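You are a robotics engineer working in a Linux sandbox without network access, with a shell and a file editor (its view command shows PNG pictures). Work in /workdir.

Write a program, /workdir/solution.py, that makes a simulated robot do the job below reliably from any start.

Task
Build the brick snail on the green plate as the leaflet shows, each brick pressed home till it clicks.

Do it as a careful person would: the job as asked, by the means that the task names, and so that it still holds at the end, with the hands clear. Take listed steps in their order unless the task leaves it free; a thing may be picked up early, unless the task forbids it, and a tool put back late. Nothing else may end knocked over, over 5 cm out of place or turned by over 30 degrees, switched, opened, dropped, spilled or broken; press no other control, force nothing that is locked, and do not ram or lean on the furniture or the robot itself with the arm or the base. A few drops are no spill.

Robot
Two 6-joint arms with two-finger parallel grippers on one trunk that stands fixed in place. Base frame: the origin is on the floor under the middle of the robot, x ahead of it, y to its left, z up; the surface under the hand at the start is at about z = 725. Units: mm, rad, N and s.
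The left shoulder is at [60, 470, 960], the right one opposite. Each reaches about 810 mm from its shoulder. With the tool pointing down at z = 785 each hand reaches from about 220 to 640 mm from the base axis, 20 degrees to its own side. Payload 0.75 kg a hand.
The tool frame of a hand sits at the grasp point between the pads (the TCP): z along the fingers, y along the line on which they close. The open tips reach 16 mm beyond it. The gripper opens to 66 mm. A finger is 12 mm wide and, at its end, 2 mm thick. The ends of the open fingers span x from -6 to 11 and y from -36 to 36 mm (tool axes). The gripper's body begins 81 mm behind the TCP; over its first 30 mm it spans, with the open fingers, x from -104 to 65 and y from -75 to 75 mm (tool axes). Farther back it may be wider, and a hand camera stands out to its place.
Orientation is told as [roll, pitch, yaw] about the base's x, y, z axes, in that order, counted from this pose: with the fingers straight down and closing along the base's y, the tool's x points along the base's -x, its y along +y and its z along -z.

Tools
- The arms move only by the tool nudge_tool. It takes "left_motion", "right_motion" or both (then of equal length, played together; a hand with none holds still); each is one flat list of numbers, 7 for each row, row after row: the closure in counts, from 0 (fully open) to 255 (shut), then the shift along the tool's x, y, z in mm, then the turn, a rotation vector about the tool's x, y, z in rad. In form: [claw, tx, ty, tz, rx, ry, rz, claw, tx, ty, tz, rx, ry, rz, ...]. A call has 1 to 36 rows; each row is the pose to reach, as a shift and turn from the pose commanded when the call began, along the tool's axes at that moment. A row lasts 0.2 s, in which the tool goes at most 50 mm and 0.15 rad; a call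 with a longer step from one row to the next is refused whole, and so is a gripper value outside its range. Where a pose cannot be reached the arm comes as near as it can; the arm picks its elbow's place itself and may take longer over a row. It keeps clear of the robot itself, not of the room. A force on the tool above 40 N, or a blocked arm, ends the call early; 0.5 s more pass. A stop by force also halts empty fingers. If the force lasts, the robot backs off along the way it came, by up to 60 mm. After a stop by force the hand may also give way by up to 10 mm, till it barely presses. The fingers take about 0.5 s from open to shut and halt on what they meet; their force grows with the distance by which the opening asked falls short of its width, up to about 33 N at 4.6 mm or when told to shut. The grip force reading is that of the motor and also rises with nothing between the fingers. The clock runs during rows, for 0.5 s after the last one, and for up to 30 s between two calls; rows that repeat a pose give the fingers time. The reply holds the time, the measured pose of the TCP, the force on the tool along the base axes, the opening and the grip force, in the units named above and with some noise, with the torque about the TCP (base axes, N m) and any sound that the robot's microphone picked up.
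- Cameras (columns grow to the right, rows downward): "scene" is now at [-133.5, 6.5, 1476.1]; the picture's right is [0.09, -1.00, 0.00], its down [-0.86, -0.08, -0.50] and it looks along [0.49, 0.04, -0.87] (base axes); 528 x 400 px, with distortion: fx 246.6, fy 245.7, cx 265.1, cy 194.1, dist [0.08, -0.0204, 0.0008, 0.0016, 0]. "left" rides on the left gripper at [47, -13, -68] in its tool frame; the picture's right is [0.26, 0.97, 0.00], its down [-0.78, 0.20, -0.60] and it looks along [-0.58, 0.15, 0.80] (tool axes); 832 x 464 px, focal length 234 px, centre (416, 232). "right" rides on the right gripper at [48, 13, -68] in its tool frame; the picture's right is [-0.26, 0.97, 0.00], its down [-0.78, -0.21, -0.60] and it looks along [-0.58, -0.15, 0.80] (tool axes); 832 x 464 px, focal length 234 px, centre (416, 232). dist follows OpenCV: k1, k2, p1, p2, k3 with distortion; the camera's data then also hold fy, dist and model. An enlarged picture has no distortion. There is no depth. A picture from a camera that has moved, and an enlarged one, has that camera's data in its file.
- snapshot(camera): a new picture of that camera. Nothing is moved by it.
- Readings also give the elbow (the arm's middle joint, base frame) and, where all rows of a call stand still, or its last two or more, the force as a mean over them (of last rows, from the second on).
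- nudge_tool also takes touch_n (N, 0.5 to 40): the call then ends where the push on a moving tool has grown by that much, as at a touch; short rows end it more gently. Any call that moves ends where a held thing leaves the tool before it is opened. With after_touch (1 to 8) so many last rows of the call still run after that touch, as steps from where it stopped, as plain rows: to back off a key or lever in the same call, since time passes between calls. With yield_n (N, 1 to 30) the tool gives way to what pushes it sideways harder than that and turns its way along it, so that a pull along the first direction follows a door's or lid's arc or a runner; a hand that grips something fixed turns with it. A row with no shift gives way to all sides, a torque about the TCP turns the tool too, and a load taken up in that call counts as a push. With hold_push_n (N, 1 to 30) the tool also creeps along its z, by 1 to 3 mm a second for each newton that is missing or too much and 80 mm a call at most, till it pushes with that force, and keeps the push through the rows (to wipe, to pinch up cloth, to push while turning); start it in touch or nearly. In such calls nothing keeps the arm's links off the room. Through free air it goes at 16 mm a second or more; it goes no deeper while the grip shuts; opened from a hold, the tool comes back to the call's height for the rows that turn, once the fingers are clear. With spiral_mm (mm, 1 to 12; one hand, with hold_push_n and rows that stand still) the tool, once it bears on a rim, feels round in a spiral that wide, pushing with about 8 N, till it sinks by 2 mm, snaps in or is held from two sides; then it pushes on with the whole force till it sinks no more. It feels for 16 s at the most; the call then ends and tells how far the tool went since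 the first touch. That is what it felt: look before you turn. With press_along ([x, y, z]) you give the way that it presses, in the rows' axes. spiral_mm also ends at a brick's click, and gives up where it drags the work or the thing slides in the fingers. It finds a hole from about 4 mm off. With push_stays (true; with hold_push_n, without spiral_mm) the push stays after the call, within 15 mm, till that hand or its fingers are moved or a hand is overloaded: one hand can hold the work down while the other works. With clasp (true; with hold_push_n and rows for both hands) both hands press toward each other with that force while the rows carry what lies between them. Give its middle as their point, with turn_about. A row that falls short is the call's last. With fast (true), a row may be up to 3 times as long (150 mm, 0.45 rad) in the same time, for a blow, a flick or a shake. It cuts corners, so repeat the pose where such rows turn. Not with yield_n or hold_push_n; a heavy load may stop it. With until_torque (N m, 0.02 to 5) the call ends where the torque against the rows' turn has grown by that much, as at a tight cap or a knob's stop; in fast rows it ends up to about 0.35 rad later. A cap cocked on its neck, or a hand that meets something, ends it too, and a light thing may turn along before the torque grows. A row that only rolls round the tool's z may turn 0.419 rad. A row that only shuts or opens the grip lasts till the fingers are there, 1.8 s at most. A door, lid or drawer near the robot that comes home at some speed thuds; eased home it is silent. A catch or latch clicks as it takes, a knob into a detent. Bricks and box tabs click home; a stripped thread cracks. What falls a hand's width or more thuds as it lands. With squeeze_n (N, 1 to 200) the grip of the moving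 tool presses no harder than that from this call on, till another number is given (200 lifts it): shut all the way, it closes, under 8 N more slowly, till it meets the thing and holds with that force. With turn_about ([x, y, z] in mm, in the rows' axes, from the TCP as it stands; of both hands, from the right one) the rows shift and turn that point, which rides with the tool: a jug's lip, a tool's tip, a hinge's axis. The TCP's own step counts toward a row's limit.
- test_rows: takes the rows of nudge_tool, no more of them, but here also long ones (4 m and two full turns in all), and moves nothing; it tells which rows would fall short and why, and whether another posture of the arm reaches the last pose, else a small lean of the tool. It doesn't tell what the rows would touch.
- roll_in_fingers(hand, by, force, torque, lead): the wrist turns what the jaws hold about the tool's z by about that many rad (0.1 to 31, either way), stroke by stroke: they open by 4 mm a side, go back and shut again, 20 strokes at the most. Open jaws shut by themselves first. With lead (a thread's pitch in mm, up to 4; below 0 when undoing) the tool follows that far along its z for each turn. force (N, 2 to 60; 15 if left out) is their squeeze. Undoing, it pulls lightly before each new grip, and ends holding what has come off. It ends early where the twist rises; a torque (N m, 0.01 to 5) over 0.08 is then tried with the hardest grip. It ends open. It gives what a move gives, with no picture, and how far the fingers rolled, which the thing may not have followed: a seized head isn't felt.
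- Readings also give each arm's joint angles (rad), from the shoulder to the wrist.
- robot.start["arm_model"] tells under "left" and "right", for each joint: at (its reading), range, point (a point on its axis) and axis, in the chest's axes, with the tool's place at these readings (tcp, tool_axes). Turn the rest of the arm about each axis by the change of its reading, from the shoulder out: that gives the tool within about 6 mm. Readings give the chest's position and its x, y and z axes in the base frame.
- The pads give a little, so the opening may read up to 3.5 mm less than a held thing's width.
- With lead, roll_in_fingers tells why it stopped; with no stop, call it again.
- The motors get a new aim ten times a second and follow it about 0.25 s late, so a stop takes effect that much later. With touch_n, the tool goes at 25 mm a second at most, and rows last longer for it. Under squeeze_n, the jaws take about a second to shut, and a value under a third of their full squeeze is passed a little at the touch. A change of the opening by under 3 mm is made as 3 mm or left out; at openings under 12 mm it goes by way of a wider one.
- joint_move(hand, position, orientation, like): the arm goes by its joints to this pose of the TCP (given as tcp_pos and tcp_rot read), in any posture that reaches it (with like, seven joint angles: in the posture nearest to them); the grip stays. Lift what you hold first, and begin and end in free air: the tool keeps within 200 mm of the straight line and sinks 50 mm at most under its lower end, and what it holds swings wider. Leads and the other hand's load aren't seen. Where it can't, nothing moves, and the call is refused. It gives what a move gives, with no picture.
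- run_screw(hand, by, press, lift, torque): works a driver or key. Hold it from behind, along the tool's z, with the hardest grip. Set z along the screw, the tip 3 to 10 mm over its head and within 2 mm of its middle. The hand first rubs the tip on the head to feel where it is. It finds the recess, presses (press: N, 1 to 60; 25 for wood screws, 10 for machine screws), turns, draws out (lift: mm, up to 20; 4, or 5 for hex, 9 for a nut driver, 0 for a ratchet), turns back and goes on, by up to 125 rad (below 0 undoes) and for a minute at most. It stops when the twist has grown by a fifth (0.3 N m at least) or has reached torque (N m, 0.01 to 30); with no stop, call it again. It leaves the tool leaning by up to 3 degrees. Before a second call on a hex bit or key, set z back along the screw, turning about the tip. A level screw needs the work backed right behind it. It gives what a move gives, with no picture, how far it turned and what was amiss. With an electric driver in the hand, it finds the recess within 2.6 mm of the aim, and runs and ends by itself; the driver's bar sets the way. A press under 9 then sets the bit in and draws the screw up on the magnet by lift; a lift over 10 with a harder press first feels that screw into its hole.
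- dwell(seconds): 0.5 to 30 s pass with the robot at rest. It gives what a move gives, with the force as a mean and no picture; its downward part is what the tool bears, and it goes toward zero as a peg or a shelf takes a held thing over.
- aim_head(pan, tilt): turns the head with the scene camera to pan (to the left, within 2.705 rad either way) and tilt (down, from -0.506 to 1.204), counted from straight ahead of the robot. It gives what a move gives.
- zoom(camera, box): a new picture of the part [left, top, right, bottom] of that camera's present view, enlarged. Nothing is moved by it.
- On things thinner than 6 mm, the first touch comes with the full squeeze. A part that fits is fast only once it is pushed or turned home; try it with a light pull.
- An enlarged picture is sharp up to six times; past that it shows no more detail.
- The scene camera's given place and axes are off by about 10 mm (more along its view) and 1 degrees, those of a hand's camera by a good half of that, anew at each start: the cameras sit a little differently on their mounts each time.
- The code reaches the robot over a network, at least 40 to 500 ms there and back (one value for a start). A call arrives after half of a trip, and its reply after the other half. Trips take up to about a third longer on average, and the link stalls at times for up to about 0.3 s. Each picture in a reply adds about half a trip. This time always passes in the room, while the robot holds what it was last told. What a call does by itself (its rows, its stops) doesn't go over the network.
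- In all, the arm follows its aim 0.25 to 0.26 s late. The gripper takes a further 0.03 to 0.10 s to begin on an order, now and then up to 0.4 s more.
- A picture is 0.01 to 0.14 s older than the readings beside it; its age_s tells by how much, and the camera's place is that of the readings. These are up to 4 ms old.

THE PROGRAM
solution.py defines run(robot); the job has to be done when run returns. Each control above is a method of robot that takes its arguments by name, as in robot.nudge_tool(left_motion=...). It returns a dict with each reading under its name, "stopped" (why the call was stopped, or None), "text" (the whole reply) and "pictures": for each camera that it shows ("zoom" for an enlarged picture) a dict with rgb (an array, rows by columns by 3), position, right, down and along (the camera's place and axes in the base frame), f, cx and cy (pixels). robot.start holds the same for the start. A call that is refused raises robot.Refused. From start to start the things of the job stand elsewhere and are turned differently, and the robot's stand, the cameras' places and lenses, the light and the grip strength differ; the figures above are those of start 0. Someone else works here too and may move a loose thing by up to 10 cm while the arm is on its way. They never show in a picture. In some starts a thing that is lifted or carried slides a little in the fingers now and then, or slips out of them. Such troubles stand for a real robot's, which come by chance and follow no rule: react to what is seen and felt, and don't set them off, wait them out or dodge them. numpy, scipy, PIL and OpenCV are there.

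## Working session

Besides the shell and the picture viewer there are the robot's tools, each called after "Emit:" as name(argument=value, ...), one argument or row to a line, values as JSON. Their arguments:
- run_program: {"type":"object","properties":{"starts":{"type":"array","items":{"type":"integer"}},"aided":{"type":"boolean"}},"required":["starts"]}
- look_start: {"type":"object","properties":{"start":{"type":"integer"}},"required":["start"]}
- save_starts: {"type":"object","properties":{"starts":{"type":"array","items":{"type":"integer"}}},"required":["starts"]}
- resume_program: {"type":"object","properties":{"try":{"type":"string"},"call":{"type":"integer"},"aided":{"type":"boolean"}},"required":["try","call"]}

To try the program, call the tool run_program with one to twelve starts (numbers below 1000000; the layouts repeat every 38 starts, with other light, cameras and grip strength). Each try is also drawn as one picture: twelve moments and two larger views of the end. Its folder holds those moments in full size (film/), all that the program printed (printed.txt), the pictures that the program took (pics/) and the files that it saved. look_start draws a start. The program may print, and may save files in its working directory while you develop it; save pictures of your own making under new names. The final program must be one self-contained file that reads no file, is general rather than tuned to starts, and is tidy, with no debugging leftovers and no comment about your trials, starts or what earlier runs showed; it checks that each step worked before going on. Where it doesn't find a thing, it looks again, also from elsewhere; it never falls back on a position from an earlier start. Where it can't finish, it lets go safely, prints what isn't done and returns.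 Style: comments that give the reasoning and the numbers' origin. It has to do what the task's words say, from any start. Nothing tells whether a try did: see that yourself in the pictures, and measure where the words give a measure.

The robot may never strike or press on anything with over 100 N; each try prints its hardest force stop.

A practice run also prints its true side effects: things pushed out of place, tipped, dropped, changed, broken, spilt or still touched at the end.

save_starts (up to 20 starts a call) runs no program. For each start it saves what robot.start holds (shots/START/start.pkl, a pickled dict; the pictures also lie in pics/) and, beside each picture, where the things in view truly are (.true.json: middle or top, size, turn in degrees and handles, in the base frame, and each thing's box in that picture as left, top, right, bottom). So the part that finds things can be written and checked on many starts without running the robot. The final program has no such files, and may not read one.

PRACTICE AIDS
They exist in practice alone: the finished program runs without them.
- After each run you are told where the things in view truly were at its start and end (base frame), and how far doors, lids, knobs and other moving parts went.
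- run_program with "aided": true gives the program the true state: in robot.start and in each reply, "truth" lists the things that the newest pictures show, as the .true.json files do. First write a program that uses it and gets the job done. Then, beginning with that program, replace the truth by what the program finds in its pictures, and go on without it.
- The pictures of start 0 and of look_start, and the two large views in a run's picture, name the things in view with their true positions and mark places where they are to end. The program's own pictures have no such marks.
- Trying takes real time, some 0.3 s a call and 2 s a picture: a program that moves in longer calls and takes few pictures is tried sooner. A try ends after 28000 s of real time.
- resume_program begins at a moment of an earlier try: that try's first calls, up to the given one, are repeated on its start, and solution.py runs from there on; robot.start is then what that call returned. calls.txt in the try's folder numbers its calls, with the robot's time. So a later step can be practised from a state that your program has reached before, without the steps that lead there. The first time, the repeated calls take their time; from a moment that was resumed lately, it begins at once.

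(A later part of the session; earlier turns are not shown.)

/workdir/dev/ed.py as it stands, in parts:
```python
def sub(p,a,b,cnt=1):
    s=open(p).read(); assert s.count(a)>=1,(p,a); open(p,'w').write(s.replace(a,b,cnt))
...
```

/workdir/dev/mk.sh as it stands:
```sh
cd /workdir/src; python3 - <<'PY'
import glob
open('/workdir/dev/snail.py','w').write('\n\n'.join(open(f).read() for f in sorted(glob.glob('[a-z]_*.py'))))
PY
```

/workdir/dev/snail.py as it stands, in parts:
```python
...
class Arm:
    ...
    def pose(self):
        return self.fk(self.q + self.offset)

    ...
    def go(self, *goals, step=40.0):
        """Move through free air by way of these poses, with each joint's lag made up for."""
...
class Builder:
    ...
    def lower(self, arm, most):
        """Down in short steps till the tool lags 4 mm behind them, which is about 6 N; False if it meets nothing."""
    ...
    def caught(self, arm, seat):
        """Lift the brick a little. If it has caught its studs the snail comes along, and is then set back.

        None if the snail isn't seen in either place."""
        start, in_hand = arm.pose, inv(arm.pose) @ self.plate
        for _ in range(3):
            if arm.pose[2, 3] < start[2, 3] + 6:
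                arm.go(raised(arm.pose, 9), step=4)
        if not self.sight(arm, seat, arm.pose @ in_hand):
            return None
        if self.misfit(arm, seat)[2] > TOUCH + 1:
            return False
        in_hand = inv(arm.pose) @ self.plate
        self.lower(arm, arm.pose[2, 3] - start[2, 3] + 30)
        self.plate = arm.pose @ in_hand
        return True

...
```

```bash
cd /workdir; cat src/b_vision.py; cat dev/harness.py
```

```text
# ---------------------------------------------------------------- fitting models to pictures

# X is a model's pose in the camera, score the share of its visible edge that was found in the picture:
# 0.55 to 0.9 where it lies right, under 0.4 where it doesn't.
Fit = namedtuple('Fit', 'X score')
Brick = namedtuple('Brick', 'kind colour pose score')
GOOD_FIT, FAIR_FIT = 0.45, 0.4               # the second for the plate from afar, where blur costs its studs 0.15


class View:
    """A picture with its camera. blockers are (shape, pose in the camera, margin) of things in the way."""

    def __init__(self, picture):
        self.rgb, self.f = picture['rgb'], picture['f']
        self.centre = np.array([picture['cx'], picture['cy']]) - 0.5
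        U, _, V = np.linalg.svd(np.c_[picture['right'], picture['down'], picture['along']])
        self.pose = frame(U @ V, picture['position'])
        self.size = np.array(self.rgb.shape[1::-1])
        self.tone = cv2.GaussianBlur(self.rgb.astype(np.float32), (0, 0), 0.8)
        self.blockers, self.balance = [], np.ones(3, np.float32)

    def project(self, P):
        return P[..., :2] / np.maximum(P[..., 2:], 1) * self.f + self.centre

    def free(self):
        """1 where no blocker stands in the picture."""
        mask = np.ones(self.rgb.shape[:2], np.uint8)
        for shape, X, _ in self.blockers:
            hull = cv2.convexHull(np.clip(self.project(apply(X, shape.corners)), -5000, 5000).astype(np.int32))
            cv2.fillConvexPoly(mask, hull, 0)
            cv2.polylines(mask, [hull], True, 0, 7)
        return mask

    def tint(self, colour):
        return tint(self.tone * self.balance, colour)


def table_balance(rgb):
    """Gains that take out a camera's cast and exposure: they bring the bare table to a standard beige."""
    c = rgb.reshape(-1, 3).astype(np.float32)
    warmth = (c[:, 0] - c[:, 2]) / (c[:, 0] + 10)
    wood = c[(warmth > 0.22) & (warmth < 0.55) & (c[:, 0] > c[:, 1]) & (c[:, 0] > np.percentile(c[:, 0], 40))]
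    return np.float32([200, 162, 120]) / np.median(wood, axis=0) if len(wood) else np.ones(3, np.float32)


def tint(c, colour):
    """How much each pixel of a balanced picture looks like that colour, 0 to 1.

    Glare adds white light, which leaves (g - b) / (r - b) alone when it is taken of the light, the squares of the
    values: 0.45 for yellow, 0.19 for orange, 0.02 for red. The table shares its hue with yellow, but has a
    saturation of only 0.38, and more only where it lies in deep shade."""
    r, g, b = c[..., 0], c[..., 1], c[..., 2]
    saturation, hue = (r - b) / (r + 10), (g * g - b * b) / np.maximum(r * r - b * b, 1)

    def ramp(v, low, high):
        return np.clip((v - low) / (high - low), 0, 1)

    return {'yellow': lambda: ramp(saturation, 0.5, 0.64) * ramp(hue, 0.26, 0.34) * ramp(r, 40, 80),
            'orange': lambda: ramp(saturation, 0.45, 0.6) * ramp(hue, 0.06, 0.1) * ramp(hue, 0.32, 0.26) * ramp(r, 50, 110),
            'red': lambda: ramp(saturation, 0.25, 0.45) * ramp(hue, 0.1, 0.06) * ramp(r, 25, 50),
            'black': lambda: ramp(c.max(-1), 75, 45) * ramp(r - b, 55, 35),
            'green': lambda: ramp((g - r) / (g + 20), 0, 0.1),
            'wood': lambda: ramp(saturation, 0.26, 0.32) * ramp(saturation, 0.56, 0.5) * ramp(hue, 0.2, 0.3) * ramp(r, 60, 90),
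            'pale': lambda: ramp(saturation, 0.28, 0.22) * ramp(r, 90, 110)}[colour]()


def visible(view, parts, X):
    """Rows of (point, tangent, on a stud, part's number) of the parts [(shape, pose)] that the view can see."""
    eye, rows = inv(X)[:3, 3], []
    for k, (shape, A) in enumerate(parts):
        e = shape.edges(apply(inv(A), eye))
        rows.append(np.c_[apply(A, e[:, :3]), e[:, 3:6] @ A[:3, :3].T, e[:, 6], np.full(len(e), k)])
    e = np.vstack(rows)
    P = apply(X, e[:, :3])
    uv = view.project(P)
    e = e[(P[:, 2] > 15) & (uv > 3).all(1) & (uv < view.size - 4).all(1)]
    for k, (shape, A) in enumerate(parts if len(parts) > 1 else ()):
        e = e[(e[:, 7] == k) | ~shape.hides(apply(inv(A), eye), apply(inv(A), e[:, :3]), -0.05)]
    for shape, Y, margin in view.blockers:
        e = e[~shape.hides(inv(Y)[:3, 3], apply(inv(Y) @ X, e[:, :3]), margin)]
    return e


def probe(view, e, X, reach):
    """Across each edge point: where the picture has edges (px), how clear they are, and how the pose moves the point."""
    P = apply(X, e[:, :3])
    uv = view.project(P)
    along = view.project(P + 0.1 * e[:, 3:6] @ X[:3, :3].T) - uv
    along /= np.linalg.norm(along, axis=1)[:, None] + 1e-9
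    across, steps = np.c_[-along[:, 1], along[:, 0]], np.arange(-reach - 2, reach + 3)
    profile = 0
    for side in (-1, 0, 1):
        grid = ((uv + side * along)[:, None] + across[:, None] * steps[:, None]).astype(np.float32)
        profile = profile + cv2.remap(view.tone, grid, None, cv2.INTER_LINEAR, borderMode=cv2.BORDER_REPLICATE) / 3
    slope = np.linalg.norm(profile[:, 2:] - profile[:, :-2], axis=2) / 2
    before, here, after = slope[:, :-2], slope[:, 1:-1], slope[:, 2:]
    where = steps[2:-2] + np.clip(0.5 * (before - after) / np.minimum(before - 2 * here + after, -1e-9), -0.5, 0.5)
    contrast = here / (profile[:, 2:-2].mean(2) + 30)      # relative, so that edges in shade count; grain gives 0.02
    clear = np.where((here >= before) & (here > after), contrast ** 2 / (contrast ** 2 + 0.04 ** 2), 0)
    pull = (np.c_[across, -(across * P[:, :2]).sum(1) / P[:, 2]] * (view.f / P[:, 2:])) @ X[:3, :3]
    return where, clear, np.c_[pull, np.cross(e[:, :3], pull)]


def fit(view, parts, X, sigma, spreads, prior=None, studs=True):
    """Pull a model onto the picture's edges, heeding those within ever smaller spreads (mm) of its own.

    sigma tells how far the pose may leave the prior, as a shift and a turn in the model's axes."""
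    prior, stiffness = X if prior is None else prior, np.diag(1 / np.square(sigma))
    for spread in spreads:
        e = visible(view, parts, X)
        e = e if studs else e[e[:, 6] == 0]
        if len(e) < 12:
            return Fit(X, 0.0)
        px = max(0.6, spread * view.f / np.median(apply(X, e[:, :3])[:, 2]))
        where, clear, J = probe(view, e, X, int(np.ceil(2.5 * px)) + 1)
        x, off = np.zeros(6), untwist(inv(prior) @ X)
        for _ in range(5):
            weight = clear * np.exp(-0.5 * ((where - (J @ x)[:, None]) / px) ** 2)
            total = weight.sum(1)
            trusted = J.T * total / (total + 0.15) / (4 * px) ** 2    # neighbouring points err together, hence the 4
            aim = (weight * where).sum(1) / (total + 1e-9)
            x = np.linalg.solve(trusted @ J + stiffness, trusted @ aim - stiffness @ off)
        X = X @ twist(x)
    return Fit(X, float(weight.max(1).mean()))


def search(view, parts, X, reach, yaws, colour=None, blur=1.2):
    """The best places, best first, for a model that is slid (mm) and turned in its own level plane.

    The picture is laid out on the plane of the first part's top, where sliding the model only shifts its pattern."""
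    top, eye = parts[0][0].top, inv(X)[:3, 3]
    radius = max(np.linalg.norm(apply(A, shape.corners)[:, :2], axis=1).max() for shape, A in parts)
    scale = float(np.clip(view.f / np.linalg.norm(eye), 0.8, 1.6 / blur))
    m = int((radius + 6 + min(25 * np.hypot(*eye[:2]) / max(eye[2] - top, 1), 60)) * scale)
    n = m + int(reach * scale)
    plane = np.array([[1 / scale, 0, -n / scale], [0, 1 / scale, -n / scale], [0, 0, top], [0, 0, 1]])
    to_picture = np.array([[view.f, 0, view.centre[0]], [0, view.f, view.centre[1]], [0, 0, 1]]) @ (X @ plane)[:3]

    def laid_out(image, border=cv2.BORDER_CONSTANT):
        return cv2.warpPerspective(image, to_picture, (2 * n + 1,) * 2, borderMode=border,
                                   flags=cv2.INTER_LINEAR | cv2.WARP_INVERSE_MAP)

    def onto_plane(P):
        return (eye + (P - eye) * ((top - eye[2]) / (P[:, 2:] - eye[2])))[:, :2] * scale + m

    # Edges are told by twice their angle, so that it doesn't matter which side is the brighter one.
    tone = cv2.GaussianBlur(np.log(laid_out(view.tone, cv2.BORDER_REPLICATE) + 30), (0, 0), 0.6)
    free = cv2.erode(laid_out(view.free()), np.ones((3, 3), np.uint8)).astype(np.float32)
    gx, gy = (cv2.Sobel(tone, -1, *d, ksize=3, scale=1 / 8) for d in ((1, 0), (0, 1)))
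    xx, yy, xy = (gx * gx).sum(2), (gy * gy).sum(2), (gx * gy).sum(2)
    field = np.dstack([xx - yy, 2 * xy]) * (free / (xx + yy + 0.04 ** 2))[..., None]
    field = cv2.GaussianBlur(field, (0, 0), 0.6 * blur * scale)
    coloured = None if colour is None else (2 * laid_out(view.tint(colour)) - 1) * free
    found = []
    for yaw in yaws:
        Z = at(yaw=yaw)
        e = visible(view, parts, X @ Z)
        if len(e) < 12:
            continue
        P = apply(Z, e[:, :3])
        uv = onto_plane(P)
        angle = 2 * bearing((onto_plane(P + 0.1 * e[:, 3:6] @ Z[:3, :3].T) - uv).T)
        column, row = np.clip(uv.round().astype(int), 0, 2 * m).T
        pattern = np.zeros((2 * m + 1, 2 * m + 1, 2), np.float32)
        np.add.at(pattern, (row, column), -np.c_[np.cos(angle), np.sin(angle)] / len(e))
        score = cv2.matchTemplate(field, pattern, cv2.TM_CCORR)
        if colour:                                   # the colour within the outline and none in 4 mm around it
            body = np.zeros(pattern.shape[:2], np.uint8)
            cv2.fillConvexPoly(body, cv2.convexHull(onto_plane(apply(Z, parts[0][0].corners)).round().astype(np.int32)), 1)
            rim = cv2.dilate(body, np.ones((2 * int(4 * scale) + 1,) * 2, np.uint8)) - body
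            contrast = (body / body.sum() - rim / max(rim.sum(), 1)).astype(np.float32)
            score += 0.25 * cv2.matchTemplate(coloured, contrast, cv2.TM_CCORR)
        _, best, _, spot = cv2.minMaxLoc(score)
        found.append(Fit(X @ at(*(np.array(spot) - (n - m)) / scale, 0, yaw), best))
    return sorted(found, key=lambda f: -f.score)


def find_mount(view, stated, width):
    """Where a hand's camera truly sits in the tool's frame, from the outlines of its two fingers."""
    parts = [(FINGER_OUTLINE[side], at(y=side * width / 2)) for side in (1, -1)]
    tone, grey = view.tone, view.rgb.max(2).astype(np.float32)
    dark = 200 * np.clip(grey / np.percentile(grey, 75), 0.2, 0.65)     # first only black against not black
    view.tone, view.blockers = cv2.GaussianBlur(np.dstack([dark] * 3), (0, 0), 0.8), []
    rough = fit(view, parts, inv(stated), [15, 15, 15, 0.003, 0.003, 0.003], (8, 6, 4, 2, 1, 0.5, 0.3))
    view.tone = tone
    fine = fit(view, parts, rough.X, [15, 15, 15, 0.01, 0.01, 0.01], (0.4, 0.3, 0.3), prior=inv(stated))
    return inv(fine.X), fine.score


def best_of(fits):
    return max(fits, key=lambda f: f.score, default=Fit(np.eye(4), 0.0))


def count_studs(view, parts, X):
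    """The model moved to the right row of studs, and how many studs' worth of green the picture shows on it there.

    Edges match nearly as well a row or two further on, but then green is left outside the plate's outline, or warm
    colour (table, bricks) gets inside it. Glare and blocked spots count for neither; in doubt the model stays."""
    x, y = np.meshgrid(np.arange(-126, 127, 4.0), np.arange(-78, 79, 4.0))            # 16 samples to a stud
    P = np.c_[x.ravel(), y.ravel(), np.full(x.size, PLATE_H)]
    uv = view.project(apply(X, P)).round().astype(int)
    seen = (apply(X, P)[:, 2] > 15) & (uv >= 0).all(1) & (uv < view.size).all(1)
    P, (column, row), eye = P[seen], uv[seen].T, inv(X)[:3, 3]
    r, g, _ = (view.tone[row, column] * view.balance).T
    lead = (g - r) / (g + r + 20)                                                       # -0.1 for the table
    green = np.sign(lead) * np.clip((np.abs(lead) - 0.02) / 0.05, 0, 1) * view.free()[row, column] / 16

    def shown(move):
        bare = outside(move, SHAPES['plate'].half, P) < 0
        for shape, A in parts[1:]:
            bare[bare] = ~shape.hides(apply(inv(move @ A), eye), apply(inv(move @ A), P[bare]), 0)
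        return green[bare].sum()

    moves = [at(i * PITCH, j * PITCH) for i in range(-3, 4) for j in range(-2, 3)]
    move = max(moves, key=lambda move: shown(move) - 0.6 * np.abs(move[:2, 3]).sum() / PITCH)
    return X @ move, shown(move)


def find_snail(view, parts, X, reach, yaws):
    """Search for the plate with what is built on it. A fit to less than five studs' worth of green is worth less."""
    sigma, starts, fits = [10, 10, 10, 0.07, 0.07, 0.07], [X], []
    for rough in search(view, parts, X, reach, yaws, 'green', blur=1.5)[:2]:
        starts += [rough.X, fit(view, parts, rough.X, sigma, (4, 3, 2, 1), studs=False).X]
    for start in starts:
        found = fit(view, parts, start, sigma, (2, 1.5, 1, 1))
        for _ in range(2):
            counted, green = count_studs(view, parts, found.X)
            found = fit(view, parts, counted, sigma, (1, 0.5, 0.3, 0.3))
        fits.append(Fit(found.X, found.score * min(green / 5, 1)))
    return best_of(fits)


# ---------------------------------------------------------------- finding things on the table

LARGEST_PATCH = 6000                          # mm^2: twice what a 2 x 4 brick covers in a slanting view


def disc(diameter):
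    return cv2.getStructuringElement(cv2.MORPH_ELLIPSE, (diameter, diameter))


class Overhead:
    """Views laid out on a level plane at one pixel to the mm: columns along the base's x, rows along its y."""

    def __init__(self, views, low, high, z):
        self.views, self.low, self.z = views, np.array(low, float), z
        x, y = np.meshgrid(np.arange(low[0], high[0]), np.arange(low[1], high[1]))
        points = np.dstack([x, y, np.full(x.shape, z)])
        self.tone, self.seen = np.zeros(points.shape, np.float32), np.zeros(x.shape, np.uint8)
        self.source, inset = np.zeros(x.shape, int), np.zeros(x.shape)
        for k, view in enumerate(views):
            uv = view.project(apply(inv(view.pose), points)).astype(np.float32)
            margin = np.minimum(uv, view.size - 1 - uv).min(2)
            take = margin > inset
            self.tone[take] = (cv2.remap(view.tone, uv, None, cv2.INTER_LINEAR) * view.balance)[take]
            self.seen[take] = cv2.remap(view.free(), uv, None, cv2.INTER_NEAREST)[take]
            self.source[take], inset[take] = k, margin[take]

    def mask(self, colour):
        tone = self.tone
        if colour in KINDS_OF:
            # Glare can bleach a brick to the table's beige. An island of colour in a grey tray is a brick all the
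            # same, so there most of the white is taken out.
            warm = (tone[..., 0] - tone[..., 2] > 0.3 * (tone[..., 0] + 10)).astype(np.uint8)
            _, label, stats, _ = cv2.connectedComponentsWithStats(cv2.morphologyEx(warm, cv2.MORPH_OPEN, disc(7)))
            island = (stats[label, cv2.CC_STAT_AREA] < LARGEST_PATCH) & (colour != 'black')
            tone = tone - 0.6 * (island * tone.min(2))[..., None]
        return (tint(tone, colour) > 0.5).astype(np.uint8) * self.seen

    def patches(self, colour, least, most):
        """Outlines (base x, y) of the patches of a colour with an area within bounds, the largest first."""
        mask = self.mask(colour)
        if colour != 'black':                        # glare may leave only the studs coloured
            mask = cv2.morphologyEx(mask, cv2.MORPH_CLOSE, disc(9))
        mask = cv2.morphologyEx(mask, cv2.MORPH_OPEN, disc(9))             # lines of shade are thinner
        outlines = cv2.findContours(mask, cv2.RETR_EXTERNAL, cv2.CHAIN_APPROX_NONE)[0]
        outlines = sorted((o for o in outlines if least < cv2.contourArea(o) < most), key=cv2.contourArea, reverse=True)
        return [(o[:, 0] + self.low).astype(np.float32) for o in outlines]

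    def room(self, colour):
        """For each point, how far (mm) a surface of this colour stays bare around it."""
        bare = cv2.morphologyEx(self.mask(colour), cv2.MORPH_CLOSE, disc(3))
        return cv2.distanceTransform(bare, cv2.DIST_L2, 5)

    def view_of(self, p):
        column, row = np.clip(p[:2] - self.low, 0, np.array(self.seen.shape[::-1]) - 1).astype(int)
        return self.views[self.source[row, column]]


def rectangle(outline, z):
    """The pose of the smallest rectangle round an outline, its x along the longer side."""
    centre, size, angle = cv2.minAreaRect(outline)
    return at(*centre, z, np.radians(angle + 90 * (size[1] > size[0])))


def overlap(view, kind, X, outline, z):
    """Area of intersection over area of union, of a brick's silhouette and a patch laid out at the height z."""
    eye, P = view.pose[:3, 3], apply(view.pose @ X, SHAPES[kind].corners)
    silhouette = cv2.convexHull((eye + (P - eye) * (z - eye[2]) / (P[:, 2:] - eye[2]))[:, :2].astype(np.float32))
    patch = cv2.convexHull(outline)
    both = cv2.intersectConvexConvex(silhouette, patch)[0]
    return both / (cv2.contourArea(silhouette) + cv2.contourArea(patch) - both)


def match_brick(view, kind, colour, pose, reach, yaws):
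    """An upright brick of this kind near a pose: its pose in the camera and score."""
    return best_of(fit(view, alone(kind), rough.X, [8, 8, 4, 0.02, 0.02, 0.1], (1.5, 1, 0.7, 0.5, 0.3, 0.25))
                   for rough in search(view, alone(kind), inv(view.pose) @ pose, reach, yaws, colour)[:2])


def find_plate(above, parts, last):
    """The plate among the green patches, or None. Of its two ends, the head is that nearer to the last pose's."""
    found = []
    for outline in above.patches('green', 2000, 30000):
        box = rectangle(outline, TABLE)
        if last is not None and box[:3, 0] @ last[:3, 0] < 0:
            box = box @ at(yaw=np.pi)
        view = above.view_of(box[:3, 3])
        f = find_snail(view, parts, inv(view.pose) @ box, 20 if len(parts) == 1 else 45, np.radians([-4, 0, 4]))
        found.append((f.score, view.pose @ f.X))
    score, pose = max(found, key=lambda f: f[0], default=(0, None))
    return pose if score > FAIR_FIT else None


def find_bricks(above, colours, plate):
    """The upright bricks of these colours that lie loose in the views."""
    printed = [cv2.convexHull(o) for o in above.patches('green', 500, np.inf)       # the leaflet's pictures
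               if outside(plate, SHAPES['plate'].half, [*o.mean(0), TABLE]) > 30]
    found = []
    for colour in colours:
        for outline in above.patches(colour, 100, 900 if colour == 'black' else LARGEST_PATCH):
            centre = outline.mean(0)
            if any(cv2.pointPolygonTest(hull, centre.tolist(), True) > -3 for hull in printed):
                continue
            view, guesses = above.view_of(centre), []
            for kind in KINDS_OF[colour]:
                yaws = [0] if kind == 'round' else np.arange(0, TURN_OF_SYMMETRY[kind], np.pi / 24)
                f = match_brick(view, kind, colour, at(*centre, (TABLE + TRAY_FLOOR) / 2), 22, yaws)
                if f.score > 0:
                    cover = overlap(view, kind, f.X, outline, above.z)
                    guesses.append(Brick(kind, colour, view.pose @ f.X, (f.score + cover) / 2))
            found += sorted(guesses, key=lambda b: b.score)[-1:]
    return [b._replace(pose=level(b.pose, b.pose[2, 3])) for b in found if b.score > GOOD_FIT]
"""Development wrapper: logs calls, pictures and fits."""
import pickle, time, traceback, sys, cv2, numpy as np
import snail as S
np.set_printoptions(suppress=True,linewidth=200,precision=2)
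D=np.array([1,1,1,57.3,57.3,57.3])
def f6(T): return np.round(S.untwist(T)*D,1)
class G: n=0; clock=0; truth=None; log=[]; t0=time.time(); pics=0; view=None
def say(*a): print('[%d %.0fs]'%(G.n,G.clock),*a)
def wrap(cls,name,after=None,before=None):
    old=getattr(cls,name)
    def new(self,*a,**k):
        if before: before(self,*a,**k)
        r=old(self,*a,**k)
        if after: after(self,r,*a,**k)
        return r
    setattr(cls,name,new)
def draw(view,parts,X,img=None,col=(0,255,255)):
    img=view.rgb.copy() if img is None else img
    e=S.visible(view,parts,X)
    for u in view.project(S.apply(X,e[:,:3])): cv2.circle(img,(int(u[0]*16),int(u[1]*16)),8,col,-1,cv2.LINE_AA,4)
    return img
def after_call(rig,r,control,**k):
    G.n+=1; G.clock=r.get('clock',G.clock)
    if r.get('truth'): G.truth=r['truth']
    extra=[l for l in r['text'].split('\n') if not l.startswith(('left_','right_','chest','head pan','clock','left joints','right joints')) and 'times; it has' not in l and not l.startswith('stops so far')]
    if control=='nudge_tool' and extra: say('TEXT',extra)
    if control=='test_rows' and 'short' in r['text']: say('TEST',r['text'][:110])
    G.log.append(dict(n=G.n,control=control,args=k,r={a:b for a,b in r.items() if a!='pictures'}))
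wrap(S.Rig,'call',after_call)
def after_look(arm,v,*a,**k):
    G.view=v; G.log.append(dict(n=G.n,control='look',arm=arm.name,pose=v.pose.copy(),f=v.f,centre=v.centre,mount=arm.mount,width=arm.width,balance=arm.balance,load=arm.load and tuple(arm.load),png=cv2.imencode('.jpg',v.rgb[...,::-1],[1,97])[1]))
wrap(S.Arm,'look',after_look)
def after_play(arm,r,*a,**k): G.log.append(dict(n=G.n,control='state',arm=arm.name,q=arm.q,cmd=arm.cmd,pose=arm.pose,force=arm.force))
wrap(S.Arm,'play',after_play)
oldfit=S.fit
class Last: fits=[]
def fit(view,parts,X,*a,**k):
    r=oldfit(view,parts,X,*a,**k); Last.fits.append((parts,r)); del Last.fits[:-60]; return r
S.fit=fit
def best(test): return max([r.score for p,r in Last.fits if test(p)],default=0)
def clear(*a,**k): Last.fits.clear()
def after_sight(b,r,arm,seat,*o):
    G.seat=seat; G.b=b; G.log.append(dict(n=G.n,control='sight',rel=b.misfit(arm,seat),plate=b.plate,seat=seat,kind=arm.load.kind))
    say('  sight %.2f %.2f'%(best(lambda p:p is not b.parts),best(lambda p:p is b.parts)),'REL',np.round(b.misfit(arm,seat)*D,2),'F',arm.force,'plate',f6(b.plate),'H',f6(arm.load.pose@S.frame(S.FINGERS_DOWN))[:3])
wrap(S.Builder,'sight',after_sight,clear); wrap(S.Builder,'approach',after_sight,clear)
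wrap(S.Builder,'inspect',lambda b,r,*a: say('  inspect %.2f %.2f'%(best(lambda p:p is not b.parts),best(lambda p:p is b.parts)),None if r is None else r*D),clear)
wrap(S.Builder,'land',lambda b,r,*a: say('  LANDED',r))
G.seat=None
def after_shift(arm,r,*a,**k):
    G.log.append(dict(n=G.n,control='shift',way=np.array(a[0]),seat=None if G.seat is None else G.b.plate@G.seat))
wrap(S.Arm,'shift',after_shift)
def after_push(arm,r,force,point):
    say('     push %.0f'%force,np.round(G.b.misfit(arm,G.seat)*D,2) if arm.load else arm.pose[:3,3],arm.force,arm.width)
wrap(S.Arm,'push',after_push)
def after_plan(b,leg,step):
    G.seat=None; kind,colour=step[:2]
    if leg is None: say('PLAN none',kind,colour,[(x.kind,x.colour,x.pose[:3,3].round().tolist(),round(x.score,2)) for x in b.bricks if x.colour==colour]); return
    T=leg.brick.pose@leg.grasp; l,y=S.lean_and_yaw(T)
    say('PLAN',kind,colour,leg.arm.name,'cost %.1f'%leg.cost,'at',leg.brick.pose[:3,3].round(),'lean',np.degrees(l[:2]).round(),'yaw %.0f'%np.degrees(y),'spot',None if leg.spot is None else f6(leg.spot),'real %.0f'%(time.time()-G.t0))
wrap(S.Builder,'plan',after_plan)
def after_spy(b,r,arm,brick,view,reach): say('  spy %.2f'%best(lambda p:True),None if r is None else f6(S.inv(brick.pose)@r))
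wrap(S.Builder,'spy',after_spy,clear)
def after_fetch(b,r,leg): say('  fetched',r,leg.arm.width,'%.2f'%best(lambda p:True),f6(S.inv(leg.held)@leg.arm.load.pose) if r else '')
wrap(S.Builder,'fetch',after_fetch)
def after_survey(b,r): say('SURVEY',f6(b.plate),[(x.kind[:2]+x.colour[0],*x.pose[:3,3].round().astype(int).tolist(),round(x.score,2)) for x in b.bricks])
wrap(S.Builder,'survey',after_survey)
wrap(S.Builder,'calibrate',lambda b,r: say('CALIB',b.scene_error,[(f6(S.inv(a.stated_mount)@a.mount),np.degrees(a.offset).round(1)) for a in b.arms]))
wrap(S.Builder,'slant',lambda b,r,*a: say('  slant',r))
def before_clear(b):
    say('TRUTH at trouble',[(t['name'][:22],np.round(t['centre']).tolist()) for t in G.truth or [] if 'brick' in t['name'] or 'tile' in t['name']][:3],[(a.name,a.pose[:3,3].round(),a.width) for a in b.arms])
wrap(S.Builder,'clear_up',None,before_clear)
wrap(S.Builder,'note',lambda b,r,built: say('BUILT',len(built),'home',b.rig.home))
wrap(S.Builder,'press_again',None,lambda b,step: say('PRESS AGAIN',step))
wrap(S.Builder,'place',lambda b,r,arm,step: b.inspect(arm,step) if b.loose(1)<=0 else None)
wrap(S.Builder,'caught',lambda b,r,*a: say('  CAUGHT',r))
def before_feel(b,arm): G.before=arm.load.measured
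wrap(S.Builder,'feel',lambda b,r,arm: say('  feel %.2f'%Last.fits[-1][1].score,arm.load.kind,f6(S.inv(G.before)@arm.load.pose)),before_feel)
oldmount=S.find_mount
def find_mount(*a):
    r=oldmount(*a); say('MOUNT %.2f'%r[1]); return r
S.find_mount=find_mount
def run(robot):
    try: S.run(robot)
    except Exception: traceback.print_exc(file=sys.stdout)
    r=robot.snapshot(camera='scene'); v=''
    if r.get('truth'):
        from verdict import verdict
        v=verdict([(t['name'],t['centre'],t['yaw']) for t in r['truth'] if 'centre' in t])
    say('END real %.0f'%(time.time()-G.t0),v)
    pickle.dump(G.log,open('log.pkl','wb')); print('. '*3+'\n'*2100+v)
```

```bash
cd /workdir; cat dev/ed.py; python - <<'E'
import sys; sys.path.insert(0,'dev')
from ed import *
sub(Dd,"""        self.lower(arm, arm.pose[2, 3] - start[2, 3] + 30)
""","""        arm.go(start, step=3)
        self.lower(arm, 8)
""")
E
sh dev/mk.sh; cat solution.py; cat dev/judge.py
```

```text
def sub(p,a,b,cnt=1):
    s=open(p).read(); assert s.count(a)>=1,(p,a); open(p,'w').write(s.replace(a,b,cnt))
def between(p,a,b,new):
    s=open(p).read(); i=s.index(a); j=s.index(b,i) if b else len(s); open(p,'w').write(s[:i]+new+s[j:])
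A,B,C,Dd,H=['/workdir/'+p for p in ('src/a_geometry.py','src/b_vision.py','src/c_arm.py','src/d_builder.py','dev/harness.py')]
import sys; sys.path.insert(0,'/workdir/dev')
from harness import run
"""judge.py RUNPREFIX: compares the true end places with the leaflet; summarises the log"""
import sys,re,glob,json,numpy as np,os
for d in sorted(sum((glob.glob(f'/workdir/runs/{a}*') for a in sys.argv[1:]),[]),key=lambda d:(d.split('_')[0],int(d.split('start')[1]))):
    t=open(d+'/printed.txt').read()
    print('==',os.path.basename(d),'landed T/F/None',[t.count('LANDED '+k) for k in ('True','False','None')],'clicks',len(re.findall('heard.*click',t)),'pops',len(re.findall('heard.*pop',t)),'again',t.count('PRESS AGAIN'),'relays',len(re.findall(r'PLAN.*spot \[',t)),'missed',t.count('fetched False'))
    for l in t.split('\n'):
        if re.search(r'^After|Not done|built\.|Error|TRUTH|PLAN none|not parked|thud|left the|END',l) or ('TEXT' in l and not re.search(r"\['heard: (click|pop)'\]|out of reach",l)): print('   ',l[:230])
```

Emit:
run_program(
  starts=[6,9,10,1,2,7,11,13],
  aided=true,
)

```text
start 6: the program ran to its end; ended at 810 s after 602 calls; force stops 0; side effects: none; picture: runs/014_start6/film.png
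truly, at the start (base frame, mm): green base plate middle [382.0, -72.0, 730.0], turned 87.0 degrees; yellow two-by-four brick middle [309.0, -314.0, 742.0], turned -67.0 degrees; yellow two-by-four brick middle [319.0, 321.0, 737.0], turned 47.0 degrees; red two-by-four brick middle [406.0, 306.0, 737.0], turned 138.0 degrees; orange two-by-two sloped brick middle [382.0, -341.0, 742.0], turned -70.0 degrees; orange two-by-two sloped brick middle [551.0, 183.0, 737.0], turned 50.0 degrees; red two-by-two building tile middle [362.0, -277.0, 733.0], turned -69.0 degrees; yellow two-by-two brick middle [382.0, 118.0, 742.0], turned 97.0 degrees; yellow two-by-two brick middle [335.0, -390.0, 742.0], turned 109.0 degrees; black round brick middle [445.0, 228.0, 742.0], turned -59.0 degrees; black round brick middle [445.0, 182.0, 742.0], turned 131.0 degrees; white brick tray middle [392.0, 151.0, 732.0], turned -87.0 degrees; grey brick tray middle [385.0, -311.0, 732.0], turned -70.0 degrees
truly, at the end (base frame, mm): green base plate middle [378.0, -75.0, 730.0], turned 86.0 degrees; yellow two-by-four brick middle [380.0, -43.0, 743.0], turned -94.0 degrees; yellow two-by-four brick middle [376.0, -107.0, 743.0], turned 86.0 degrees; red two-by-four brick middle [379.0, -59.0, 762.0], turned 86.0 degrees; orange two-by-two sloped brick middle [380.0, -43.0, 782.0], turned 86.0 degrees; orange two-by-two sloped brick middle [378.0, -75.0, 782.0], turned -94.0 degrees; red two-by-two building tile middle [379.0, -59.0, 792.0], turned -4.0 degrees; yellow two-by-two brick middle [374.0, -123.0, 782.0], turned 176.0 degrees; yellow two-by-two brick middle [374.0, -123.0, 762.0], turned 176.0 degrees; black round brick middle [366.0, -130.0, 801.0], turned -65.0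 degrees; black round brick middle [382.0, -132.0, 801.0], turned 126.0 degrees; grey brick tray middle [383.0, -306.0, 732.0], turned -70.0 degrees; white brick tray middle [392.0, 151.0, 732.0], turned -87.0 degrees
     push 8 [ 0.25 -0.28  0.17 -0.57 -0.53 -0.  ] 5.1 14.5
[596 800s]   sight 0.51 0.75 REL [ 0.23 -0.15  0.19 -0.6  -0.54  0.  ] F 5.1 plate [376.1 -67.9 724.7  -0.2  -0.3 -94.6] H [-0.2 -0.  24.7]
[596 800s]   LANDED True
[600 806s]   inspect 0.77 0.76 [ 0.03 -0.05  0.66  0.35 -0.03  0.  ]
[600 806s] BUILT 10 home 10
The snail is built.
[601 810s] END real 1577 ALL TEN RIGHT
. . . 



































































































































































































































































































































































































































































































































































































































































































































































































































































































































































































































































































































































































































































































































































































































































































































































































































































































































































































































































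















































































































































































































































































































ALL TEN RIGHT

start 9: the program ran to its end; ended at 756 s after 662 calls; force stops 0; side effects: none; picture: runs/014_start9/film.png
truly, at the start (base frame, mm): green base plate middle [436.0, 107.0, 730.0], turned -32.0 degrees; yellow two-by-four brick middle [314.0, -158.0, 742.0], turned -80.0 degrees; yellow two-by-four brick middle [434.0, 343.0, 742.0], turned -172.0 degrees; red two-by-four brick middle [349.0, 482.0, 737.0], turned 165.0 degrees; orange two-by-two sloped brick middle [380.0, -199.0, 742.0], turned -83.0 degrees; orange two-by-two sloped brick middle [487.0, 253.0, 742.0], turned 75.0 degrees; red two-by-two building tile middle [374.0, -132.0, 733.0], turned -81.0 degrees; yellow two-by-two brick middle [389.0, 282.0, 742.0], turned 94.0 degrees; yellow two-by-two brick middle [324.0, -237.0, 742.0], turned 97.0 degrees; black round brick middle [272.0, 445.0, 737.0], turned -17.0 degrees; black round brick middle [366.0, 367.0, 742.0], turned 65.0 degrees; white brick tray middle [400.0, 315.0, 732.0], turned -90.0 degrees; grey brick tray middle [389.0, -171.0, 732.0], turned -83.0 degrees; brick snail leaflet middle [743.0, 14.0, 858.0], turned -105.0 degrees
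truly, at the end (base frame, mm): green base plate middle [430.0, 114.0, 730.0], turned -31.0 degrees; yellow two-by-four brick middle [402.0, 131.0, 743.0], turned 149.0 degrees; yellow two-by-four brick middle [457.0, 98.0, 743.0], turned 149.0 degrees; red two-by-four brick middle [444.0, 106.0, 762.0], turned 149.0 degrees; orange two-by-two sloped brick middle [430.0, 114.0, 782.0], turned 149.0 degrees; orange two-by-two sloped brick middle [457.0, 97.0, 782.0], turned -31.0 degrees; red two-by-two building tile middle [444.0, 106.0, 792.0], turned -121.0 degrees; yellow two-by-two brick middle [389.0, 139.0, 762.0], turned 59.0 degrees; yellow two-by-two brick middle [389.0, 139.0, 782.0], turned 59.0 degrees; black round brick middle [386.0, 150.0, 801.0], turned -138.0 degrees; black round brick middle [378.0, 136.0, 801.0], turned -56.0 degrees; white brick tray middle [399.0, 318.0, 732.0], turned -90.0 degrees; grey brick tray middle [389.0, -173.0, 732.0], turned -82.0 degrees
rd: click']
[654 745s]      push 13 [ 1.25 -0.34 -0.94 -0.59 -0.21  0.  ] 14.1 14.4
[655 746s]      push 4 [ 1.34 -0.31 -0.94 -0.64 -0.21 -0.  ] 7.4 14.4
[656 747s]      push 3 [ 1.65 -0.68 -0.93 -0.53 -0.37 -0.  ] 2.2 14.4
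[660 750s]   inspect 0.76 0.72 [ 0.08 -0.08  0.37  0.57  0.02 -0.  ]
[660 750s] BUILT 10 home 10
The snail is built.
[661 755s] END real 1554 ALL TEN RIGHT
. . . 



















































































































































































































































































































































































































































































































































































































































































































































































































































































































































































































































































































































































































































































































































































































































































































































































































































































































































































































































































































































































































































































































































































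ALL TEN RIGHT

start 10: the program ran to its end; ended at 1261 s after 1073 calls; force stops 4, the hardest at 45 N; side effects: none; picture: runs/014_start10/film.png
truly, at the start (base frame, mm): green base plate middle [354.0, 60.0, 730.0], turned -169.0 degrees; yellow two-by-four brick middle [285.0, -223.0, 742.0], turned -70.0 degrees; yellow two-by-four brick middle [393.0, 314.0, 742.0], turned -87.0 degrees; red two-by-four brick middle [465.0, 410.0, 737.0], turned 97.0 degrees; orange two-by-two sloped brick middle [357.0, -253.0, 742.0], turned -73.0 degrees; orange two-by-two sloped brick middle [475.0, 190.0, 742.0], turned -3.0 degrees; red two-by-two building tile middle [340.0, -188.0, 733.0], turned -72.0 degrees; yellow two-by-two brick middle [389.0, 232.0, 742.0], turned 94.0 degrees; yellow two-by-two brick middle [308.0, -300.0, 742.0], turned 107.0 degrees; black round brick middle [483.0, 313.0, 742.0], turned -50.0 degrees; black round brick middle [338.0, 275.0, 742.0], turned 157.0 degrees; grey brick tray middle [361.0, -224.0, 732.0], turned -73.0 degrees; white brick tray middle [400.0, 265.0, 732.0], turned -90.0 degrees
truly, at the end (base frame, mm): green base plate middle [359.0, 45.0, 730.0], turned -172.0 degrees; yellow two-by-four brick middle [328.0, 41.0, 743.0], turned -172.0 degrees; yellow two-by-four brick middle [391.0, 50.0, 743.0], turned 8.0 degrees; red two-by-four brick middle [375.0, 47.0, 762.0], turned -172.0 degrees; orange two-by-two sloped brick middle [359.0, 45.0, 781.0], turned -172.0 degrees; orange two-by-two sloped brick middle [391.0, 50.0, 782.0], turned 8.0 degrees; red two-by-two building tile middle [375.0, 48.0, 792.0], turned 98.0 degrees; yellow two-by-two brick middle [312.0,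 38.0, 762.0], turned -82.0 degrees; yellow two-by-two brick middle [312.0, 38.0, 782.0], turned -82.0 degrees; black round brick middle [303.0, 45.0, 801.0], turned -133.0 degrees; black round brick middle [305.0, 29.0, 801.0], turned 75.0 degrees; white brick tray middle [400.0, 265.0, 732.0], turned -90.0 degrees; grey brick tray middle [363.0, -230.0, 732.0], turned -73.0 degrees
32s]      push 6 [312.3   44.62 828.27] 6.3 0.0
[1054 1233s]      push 3 [311.25  43.26 828.71] 0.7 0.0
[1055 1235s] PRESS AGAIN Step(kind='tile', colour='red', x=-16, y=0, layer=3, turn=0)
[1060 1243s]   inspect 0.71 0.67 [-0.05 -0.24  0.23  1.23  0.31  0.11]
After 10 bricks: a brick hasn't clicked
Not done: a brick is not pressed home
[1072 1261s] END real 2546 ALL TEN RIGHT
. . . 


























































































































































































































































































































































































































































































































































































































































































































































































































































































































































































































































































































































































































































































































































































































































































































































































































































































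
























































































































































































































































































































































































































































































ALL TEN RIGHT

start 1: the program ran to its end; ended at 809 s after 546 calls; force stops 0; side effects: none; picture: runs/014_start1/film.png
truly, at the start (base frame, mm): green base plate middle [312.0, -26.0, 730.0], turned -24.0 degrees; yellow two-by-four brick middle [289.0, -239.0, 742.0], turned -90.0 degrees; yellow two-by-four brick middle [409.0, 371.0, 737.0], turned -45.0 degrees; red two-by-four brick middle [311.0, 379.0, 737.0], turned -23.0 degrees; orange two-by-two sloped brick middle [346.0, -292.0, 742.0], turned -93.0 degrees; orange two-by-two sloped brick middle [482.0, 285.0, 737.0], turned -42.0 degrees; red two-by-two building tile middle [352.0, -225.0, 733.0], turned -92.0 degrees; yellow two-by-two brick middle [301.0, 177.0, 742.0], turned 92.0 degrees; yellow two-by-two brick middle [284.0, -319.0, 742.0], turned 87.0 degrees; black round brick middle [283.0, 220.0, 742.0], turned -149.0 degrees; black round brick middle [250.0, 356.0, 737.0], turned -140.0 degrees; white brick tray middle [314.0, 209.0, 732.0], turned -92.0 degrees; grey brick tray middle [360.0, -265.0, 732.0], turned -93.0 degrees; brick snail leaflet middle [716.0, -72.0, 858.0], turned -86.0 degrees
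truly, at the end (base frame, mm): green base plate middle [312.0, -23.0, 730.0], turned -26.0 degrees; yellow two-by-four brick middle [341.0, -37.0, 743.0], turned -26.0 degrees; yellow two-by-four brick middle [283.0, -9.0, 743.0], turned -26.0 degrees; red two-by-four brick middle [326.0, -30.0, 762.0], turned -26.0 degrees; orange two-by-two sloped brick middle [340.0, -37.0, 781.0], turned -26.0 degrees; orange two-by-two sloped brick middle [312.0, -23.0, 781.0], turned 154.0 degrees; red two-by-two building tile middle [326.0, -30.0, 792.0], turned 64.0 degrees; yellow two-by-two brick middle [268.0, -2.0, 781.0], turned 64.0 degrees; yellow two-by-two brick middle [268.0, -2.0, 762.0], turned -116.0 degrees; black round brick middle [265.0, 9.0, 801.0], turned 95.0 degrees; black round brick middle [258.0, -6.0, 801.0], turned 104.0 degrees; grey brick tray middle [360.0, -265.0, 732.0], turned -93.0 degrees; white brick tray middle [314.0, 209.0, 732.0], turned -92.0 degrees
796s]   sight 0.60 0.74 REL [0.02 0.1  0.03 0.05 0.38 0.  ] F 8.0 plate [322.4 -25.4 725.9  -0.5  -0.1 153.6] H [-0.3  0.1 24.4]
[539 796s]   LANDED True
[540 798s]      push 3 [ 0.41 -0.71 -0.21 -0.25  0.15  0.  ] 1.4 14.4
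[544 803s]   inspect 0.73 0.73 [ 0.    0.   -0.02 -0.23  0.51 -0.  ]
[544 803s] BUILT 10 home 10
The snail is built.
[545 808s] END real 1588 ALL TEN RIGHT
. . . 



















































































































































































































































































































































































































































































































































































































































































































































































































































































































































































































































































































































































































































































































































































































































































































































































































































































































































































































































































































































































































































































































































































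ALL TEN RIGHT

start 2: the program ran to its end; ended at 878 s after 619 calls; force stops 0; side effects: none; picture: runs/014_start2/film.png
truly, at the start (base frame, mm): green base plate middle [446.0, 74.0, 730.0], turned 174.0 degrees; yellow two-by-four brick middle [326.0, -139.0, 742.0], turned -86.0 degrees; yellow two-by-four brick middle [417.0, 460.0, 737.0], turned 6.0 degrees; red two-by-four brick middle [316.0, 448.0, 737.0], turned 177.0 degrees; orange two-by-two sloped brick middle [386.0, -188.0, 742.0], turned -89.0 degrees; orange two-by-two sloped brick middle [547.0, 365.0, 737.0], turned 43.0 degrees; red two-by-two building tile middle [388.0, -121.0, 733.0], turned -88.0 degrees; yellow two-by-two brick middle [384.0, 264.0, 742.0], turned 92.0 degrees; yellow two-by-two brick middle [326.0, -219.0, 742.0], turned 91.0 degrees; black round brick middle [478.0, 436.0, 737.0], turned 91.0 degrees; black round brick middle [314.0, 312.0, 742.0], turned -76.0 degrees; grey brick tray middle [398.0, -160.0, 732.0], turned -89.0 degrees; white brick tray middle [397.0, 296.0, 732.0], turned -92.0 degrees
truly, at the end (base frame, mm): green base plate middle [443.0, 80.0, 730.0], turned 173.0 degrees; yellow two-by-four brick middle [412.0, 84.0, 743.0], turned 173.0 degrees; yellow two-by-four brick middle [475.0, 76.0, 743.0], turned -7.0 degrees; red two-by-four brick middle [459.0, 78.0, 762.0], turned 173.0 degrees; orange two-by-two sloped brick middle [443.0, 80.0, 782.0], turned 173.0 degrees; orange two-by-two sloped brick middle [475.0, 76.0, 782.0], turned -7.0 degrees; red two-by-two building tile middle [459.0, 78.0, 792.0], turned -97.0 degrees; yellow two-by-two brick middle [396.0, 86.0, 762.0], turned 83.0 degrees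; yellow two-by-two brick middle [396.0, 86.0, 782.0], turned 83.0 degrees; black round brick middle [389.0, 95.0, 801.0], turned -6.0 degrees; black round brick middle [387.0, 79.0, 801.0], turned -173.0 degrees; white brick tray middle [397.0, 296.0, 732.0], turned -92.0 degrees; grey brick tray middle [399.0, -162.0, 732.0], turned -89.0 degrees
e [445.6  82.3 725.   -0.4  -0.2 173.3] H [-0.3  0.1 24.5]
[611 865s]   LANDED True
[612 867s]      push 3 [ 0.09 -0.15  0.29 -0.43 -0.26  0.  ] 7.4 14.4
[613 868s]      push 3 [ 0.09 -0.15  0.39 -0.43 -0.26  0.  ] 2.6 14.4
[617 872s]   inspect 0.71 0.77 [ 0.07  0.01  0.51 -0.6  -0.1   0.  ]
[617 872s] BUILT 10 home 10
The snail is built.
[618 877s] END real 1657 ALL TEN RIGHT
. . . 






























































































































































































































































































































































































































































































































































































































































































































































































































































































































































































































































































































































































































































































































































































































































































































































































































































































































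




















































































































































































































































































































































































































































ALL TEN RIGHT

start 7: the program ran to its end; ended at 771 s after 542 calls; force stops 0; side effects: none; picture: runs/014_start7/film.png
truly, at the start (base frame, mm): green base plate middle [344.0, -78.0, 730.0], turned -177.0 degrees; yellow two-by-four brick middle [279.0, -249.0, 742.0], turned -81.0 degrees; yellow two-by-four brick middle [455.0, 202.0, 742.0], turned 89.0 degrees; red two-by-four brick middle [400.0, 366.0, 737.0], turned 4.0 degrees; orange two-by-two sloped brick middle [344.0, -292.0, 742.0], turned -84.0 degrees; orange two-by-two sloped brick middle [540.0, 195.0, 737.0], turned 147.0 degrees; red two-by-two building tile middle [339.0, -225.0, 733.0], turned -83.0 degrees; yellow two-by-two brick middle [380.0, 172.0, 742.0], turned 91.0 degrees; yellow two-by-two brick middle [287.0, -329.0, 742.0], turned 96.0 degrees; black round brick middle [332.0, 281.0, 742.0], turned -42.0 degrees; black round brick middle [320.0, 347.0, 737.0], turned -162.0 degrees; white brick tray middle [393.0, 204.0, 732.0], turned -93.0 degrees; grey brick tray middle [353.0, -264.0, 732.0], turned -84.0 degrees; brick snail leaflet middle [724.0, -64.0, 858.0], turned -94.0 degrees
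truly, at the end (base frame, mm): green base plate middle [336.0, -82.0, 730.0], turned -178.0 degrees; yellow two-by-four brick middle [304.0, -84.0, 743.0], turned -178.0 degrees; yellow two-by-four brick middle [368.0, -81.0, 743.0], turned 2.0 degrees; red two-by-four brick middle [320.0, -83.0, 762.0], turned 2.0 degrees; orange two-by-two sloped brick middle [304.0, -84.0, 782.0], turned -178.0 degrees; orange two-by-two sloped brick middle [336.0, -82.0, 782.0], turned 2.0 degrees; red two-by-two building tile middle [320.0, -83.0, 792.0], turned -88.0 degrees; yellow two-by-two brick middle [384.0, -80.0, 782.0], turned 93.0 degrees; yellow two-by-two brick middle [384.0, -80.0, 762.0], turned 92.0 degrees; black round brick middle [392.0, -72.0, 801.0], turned 50.0 degrees; black round brick middle [393.0, -88.0, 801.0], turned -70.0 degrees; grey brick tray middle [353.0, -264.0, 732.0], turned -84.0 degrees; white brick tray middle [393.0, 204.0, 732.0], turned -93.0 degrees
1.9] H [-0.   0.  25.1]
[534 758s]   LANDED True
[535 760s] TEXT ['heard: click']
[535 760s]      push 13 [ 0.05 -0.6  -0.1  -0.16  0.21  0.  ] 13.7 14.5
[536 761s]      push 4 [-0.09 -0.63 -0.03 -0.17  0.33  0.  ] 3.3 14.5
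[540 765s]   inspect 0.81 0.79 [-0.02 -0.02  0.26  0.12  0.13  0.  ]
[540 765s] BUILT 10 home 10
The snail is built.
[541 770s] END real 1491 ALL TEN RIGHT
. . . 



















































































































































































































































































































































































































































































































































































































































































































































































































































































































































































































































































































































































































































































































































































































































































































































































































































































































































































































































































































































































































































































































































































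ALL TEN RIGHT

start 11: the program ran to its end; ended at 675 s after 492 calls; force stops 0; side effects: none; picture: runs/014_start11/film.png
truly, at the start (base frame, mm): green base plate middle [340.0, -4.0, 730.0], turned -113.0 degrees; yellow two-by-four brick middle [330.0, -254.0, 742.0], turned -84.0 degrees; yellow two-by-four brick middle [388.0, 249.0, 742.0], turned -51.0 degrees; red two-by-four brick middle [473.0, 202.0, 742.0], turned 82.0 degrees; orange two-by-two sloped brick middle [392.0, -300.0, 742.0], turned -87.0 degrees; orange two-by-two sloped brick middle [545.0, 169.0, 737.0], turned -28.0 degrees; red two-by-two building tile middle [391.0, -233.0, 733.0], turned -86.0 degrees; yellow two-by-two brick middle [389.0, 182.0, 742.0], turned 94.0 degrees; yellow two-by-two brick middle [333.0, -334.0, 742.0], turned 93.0 degrees; black round brick middle [329.0, 266.0, 742.0], turned 43.0 degrees; black round brick middle [279.0, 361.0, 737.0], turned 160.0 degrees; grey brick tray middle [403.0, -272.0, 732.0], turned -87.0 degrees; white brick tray middle [400.0, 215.0, 732.0], turned -90.0 degrees
truly, at the end (base frame, mm): green base plate middle [339.0, 0.0, 730.0], turned -112.0 degrees; yellow two-by-four brick middle [326.0, -30.0, 743.0], turned -112.0 degrees; yellow two-by-four brick middle [351.0, 29.0, 743.0], turned -112.0 degrees; red two-by-four brick middle [332.0, -15.0, 762.0], turned -112.0 degrees; orange two-by-two sloped brick middle [326.0, -30.0, 782.0], turned -112.0 degrees; orange two-by-two sloped brick middle [338.0, 0.0, 782.0], turned 68.0 degrees; red two-by-two building tile middle [332.0, -15.0, 792.0], turned -23.0 degrees; yellow two-by-two brick middle [357.0, 44.0, 762.0], turned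 -22.0 degrees; yellow two-by-two brick middle [357.0, 44.0, 782.0], turned 158.0 degrees; black round brick middle [352.0, 55.0, 801.0], turned 21.0 degrees; black round brick middle [367.0, 49.0, 801.0], turned 139.0 degrees; grey brick tray middle [403.0, -266.0, 732.0], turned -87.0 degrees; white brick tray middle [400.0, 215.0, 732.0], turned -90.0 degrees
7.8] H [-0.8  0.2 23.8]
[484 662s]   LANDED True
[485 664s] TEXT ['heard: click']
[485 664s]      push 13 [ 0.64  0.36 -0.33  0.45 -0.45  0.  ] 11.6 14.4
[486 665s]      push 3 [ 0.74  0.4  -0.24  0.45 -0.45  0.  ] 3.8 14.4
[490 670s]   inspect 0.69 0.74 [ 0.03 -0.06  0.09  0.34 -0.24  0.  ]
[490 670s] BUILT 10 home 10
The snail is built.
[491 674s] END real 1373 ALL TEN RIGHT
. . . 
















































































































































































































































































































































































































































































































































































































































































































































































































































































































































































































































































































































































































































































































































































































































































































































































































































































































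


































































































































































































































































































































































































































































ALL TEN RIGHT

start 13: the program ran to its end; ended at 511 s after 444 calls; force stops 0; side effects: snail is still touched; picture: runs/014_start13/film.png
truly, at the start (base frame, mm): green base plate middle [382.0, -19.0, 730.0], turned -49.0 degrees; yellow two-by-four brick middle [256.0, -219.0, 742.0], turned -101.0 degrees; yellow two-by-four brick middle [361.0, 371.0, 737.0], turned -29.0 degrees; red two-by-four brick middle [405.0, 262.0, 742.0], turned 93.0 degrees; orange two-by-two sloped brick middle [302.0, -281.0, 742.0], turned -104.0 degrees; orange two-by-two sloped brick middle [388.0, 140.0, 742.0], turned -169.0 degrees; red two-by-two building tile middle [320.0, -217.0, 733.0], turned -102.0 degrees; yellow two-by-two brick middle [339.0, 182.0, 742.0], turned 94.0 degrees; yellow two-by-two brick middle [236.0, -297.0, 742.0], turned 76.0 degrees; black round brick middle [343.0, 227.0, 742.0], turned 165.0 degrees; black round brick middle [261.0, 207.0, 742.0], turned -155.0 degrees; grey brick tray middle [320.0, -258.0, 732.0], turned -104.0 degrees; white brick tray middle [350.0, 215.0, 732.0], turned -90.0 degrees
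truly, at the end (base frame, mm): green base plate middle [383.0, -26.0, 730.0], turned -48.0 degrees; yellow two-by-four brick middle [404.0, -50.0, 743.0], turned -48.0 degrees; yellow two-by-four brick middle [361.0, -2.0, 743.0], turned -48.0 degrees; red two-by-four brick middle [393.0, -38.0, 762.0], turned 132.0 degrees; orange two-by-two sloped brick middle [404.0, -50.0, 782.0], turned -48.0 degrees; orange two-by-two sloped brick middle [382.0, -26.0, 781.0], turned 132.0 degrees; red two-by-two building tile middle [393.0, -38.0, 792.0], turned -48.0 degrees; yellow two-by-two brick middle [350.0, 9.0, 762.0], turned 42.0 degrees; yellow two-by-two brick middle [295.0, -470.0, 970.0], turned -1.0 degrees; black round brick middle [343.0, 227.0, 742.0], turned 165.0 degrees; black round brick middle [261.0, 207.0, 742.0], turned -155.0 degrees; grey brick tray middle [322.0, -258.0, 732.0], turned -104.0 degrees; white brick tray middle [350.0, 215.0, 732.0], turned -90.0 degrees
arm would meet the robot's body; short by 6.0 mm and 0.0 rad)"]
After 7 bricks: the fingers closed to 23.7 mm
Not done: yellow square, black round, black round
The right hand is not parked: the brick has left the fingers
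[443 511s] END real 1025 WRONG [('yellow two-by-two', 48, 0), ('black', 56, -8), ('black', 56, 8)]
. . . 



















































































































































































































































































































































































































































































































































































































































































































































































































































































































































































































































































































































































































































































































































































































































































































































































































































































































































































































































































































































































































































































































































































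WRONG [('yellow two-by-two', 48, 0), ('black', 56, -8), ('black', 56, 8)]
```

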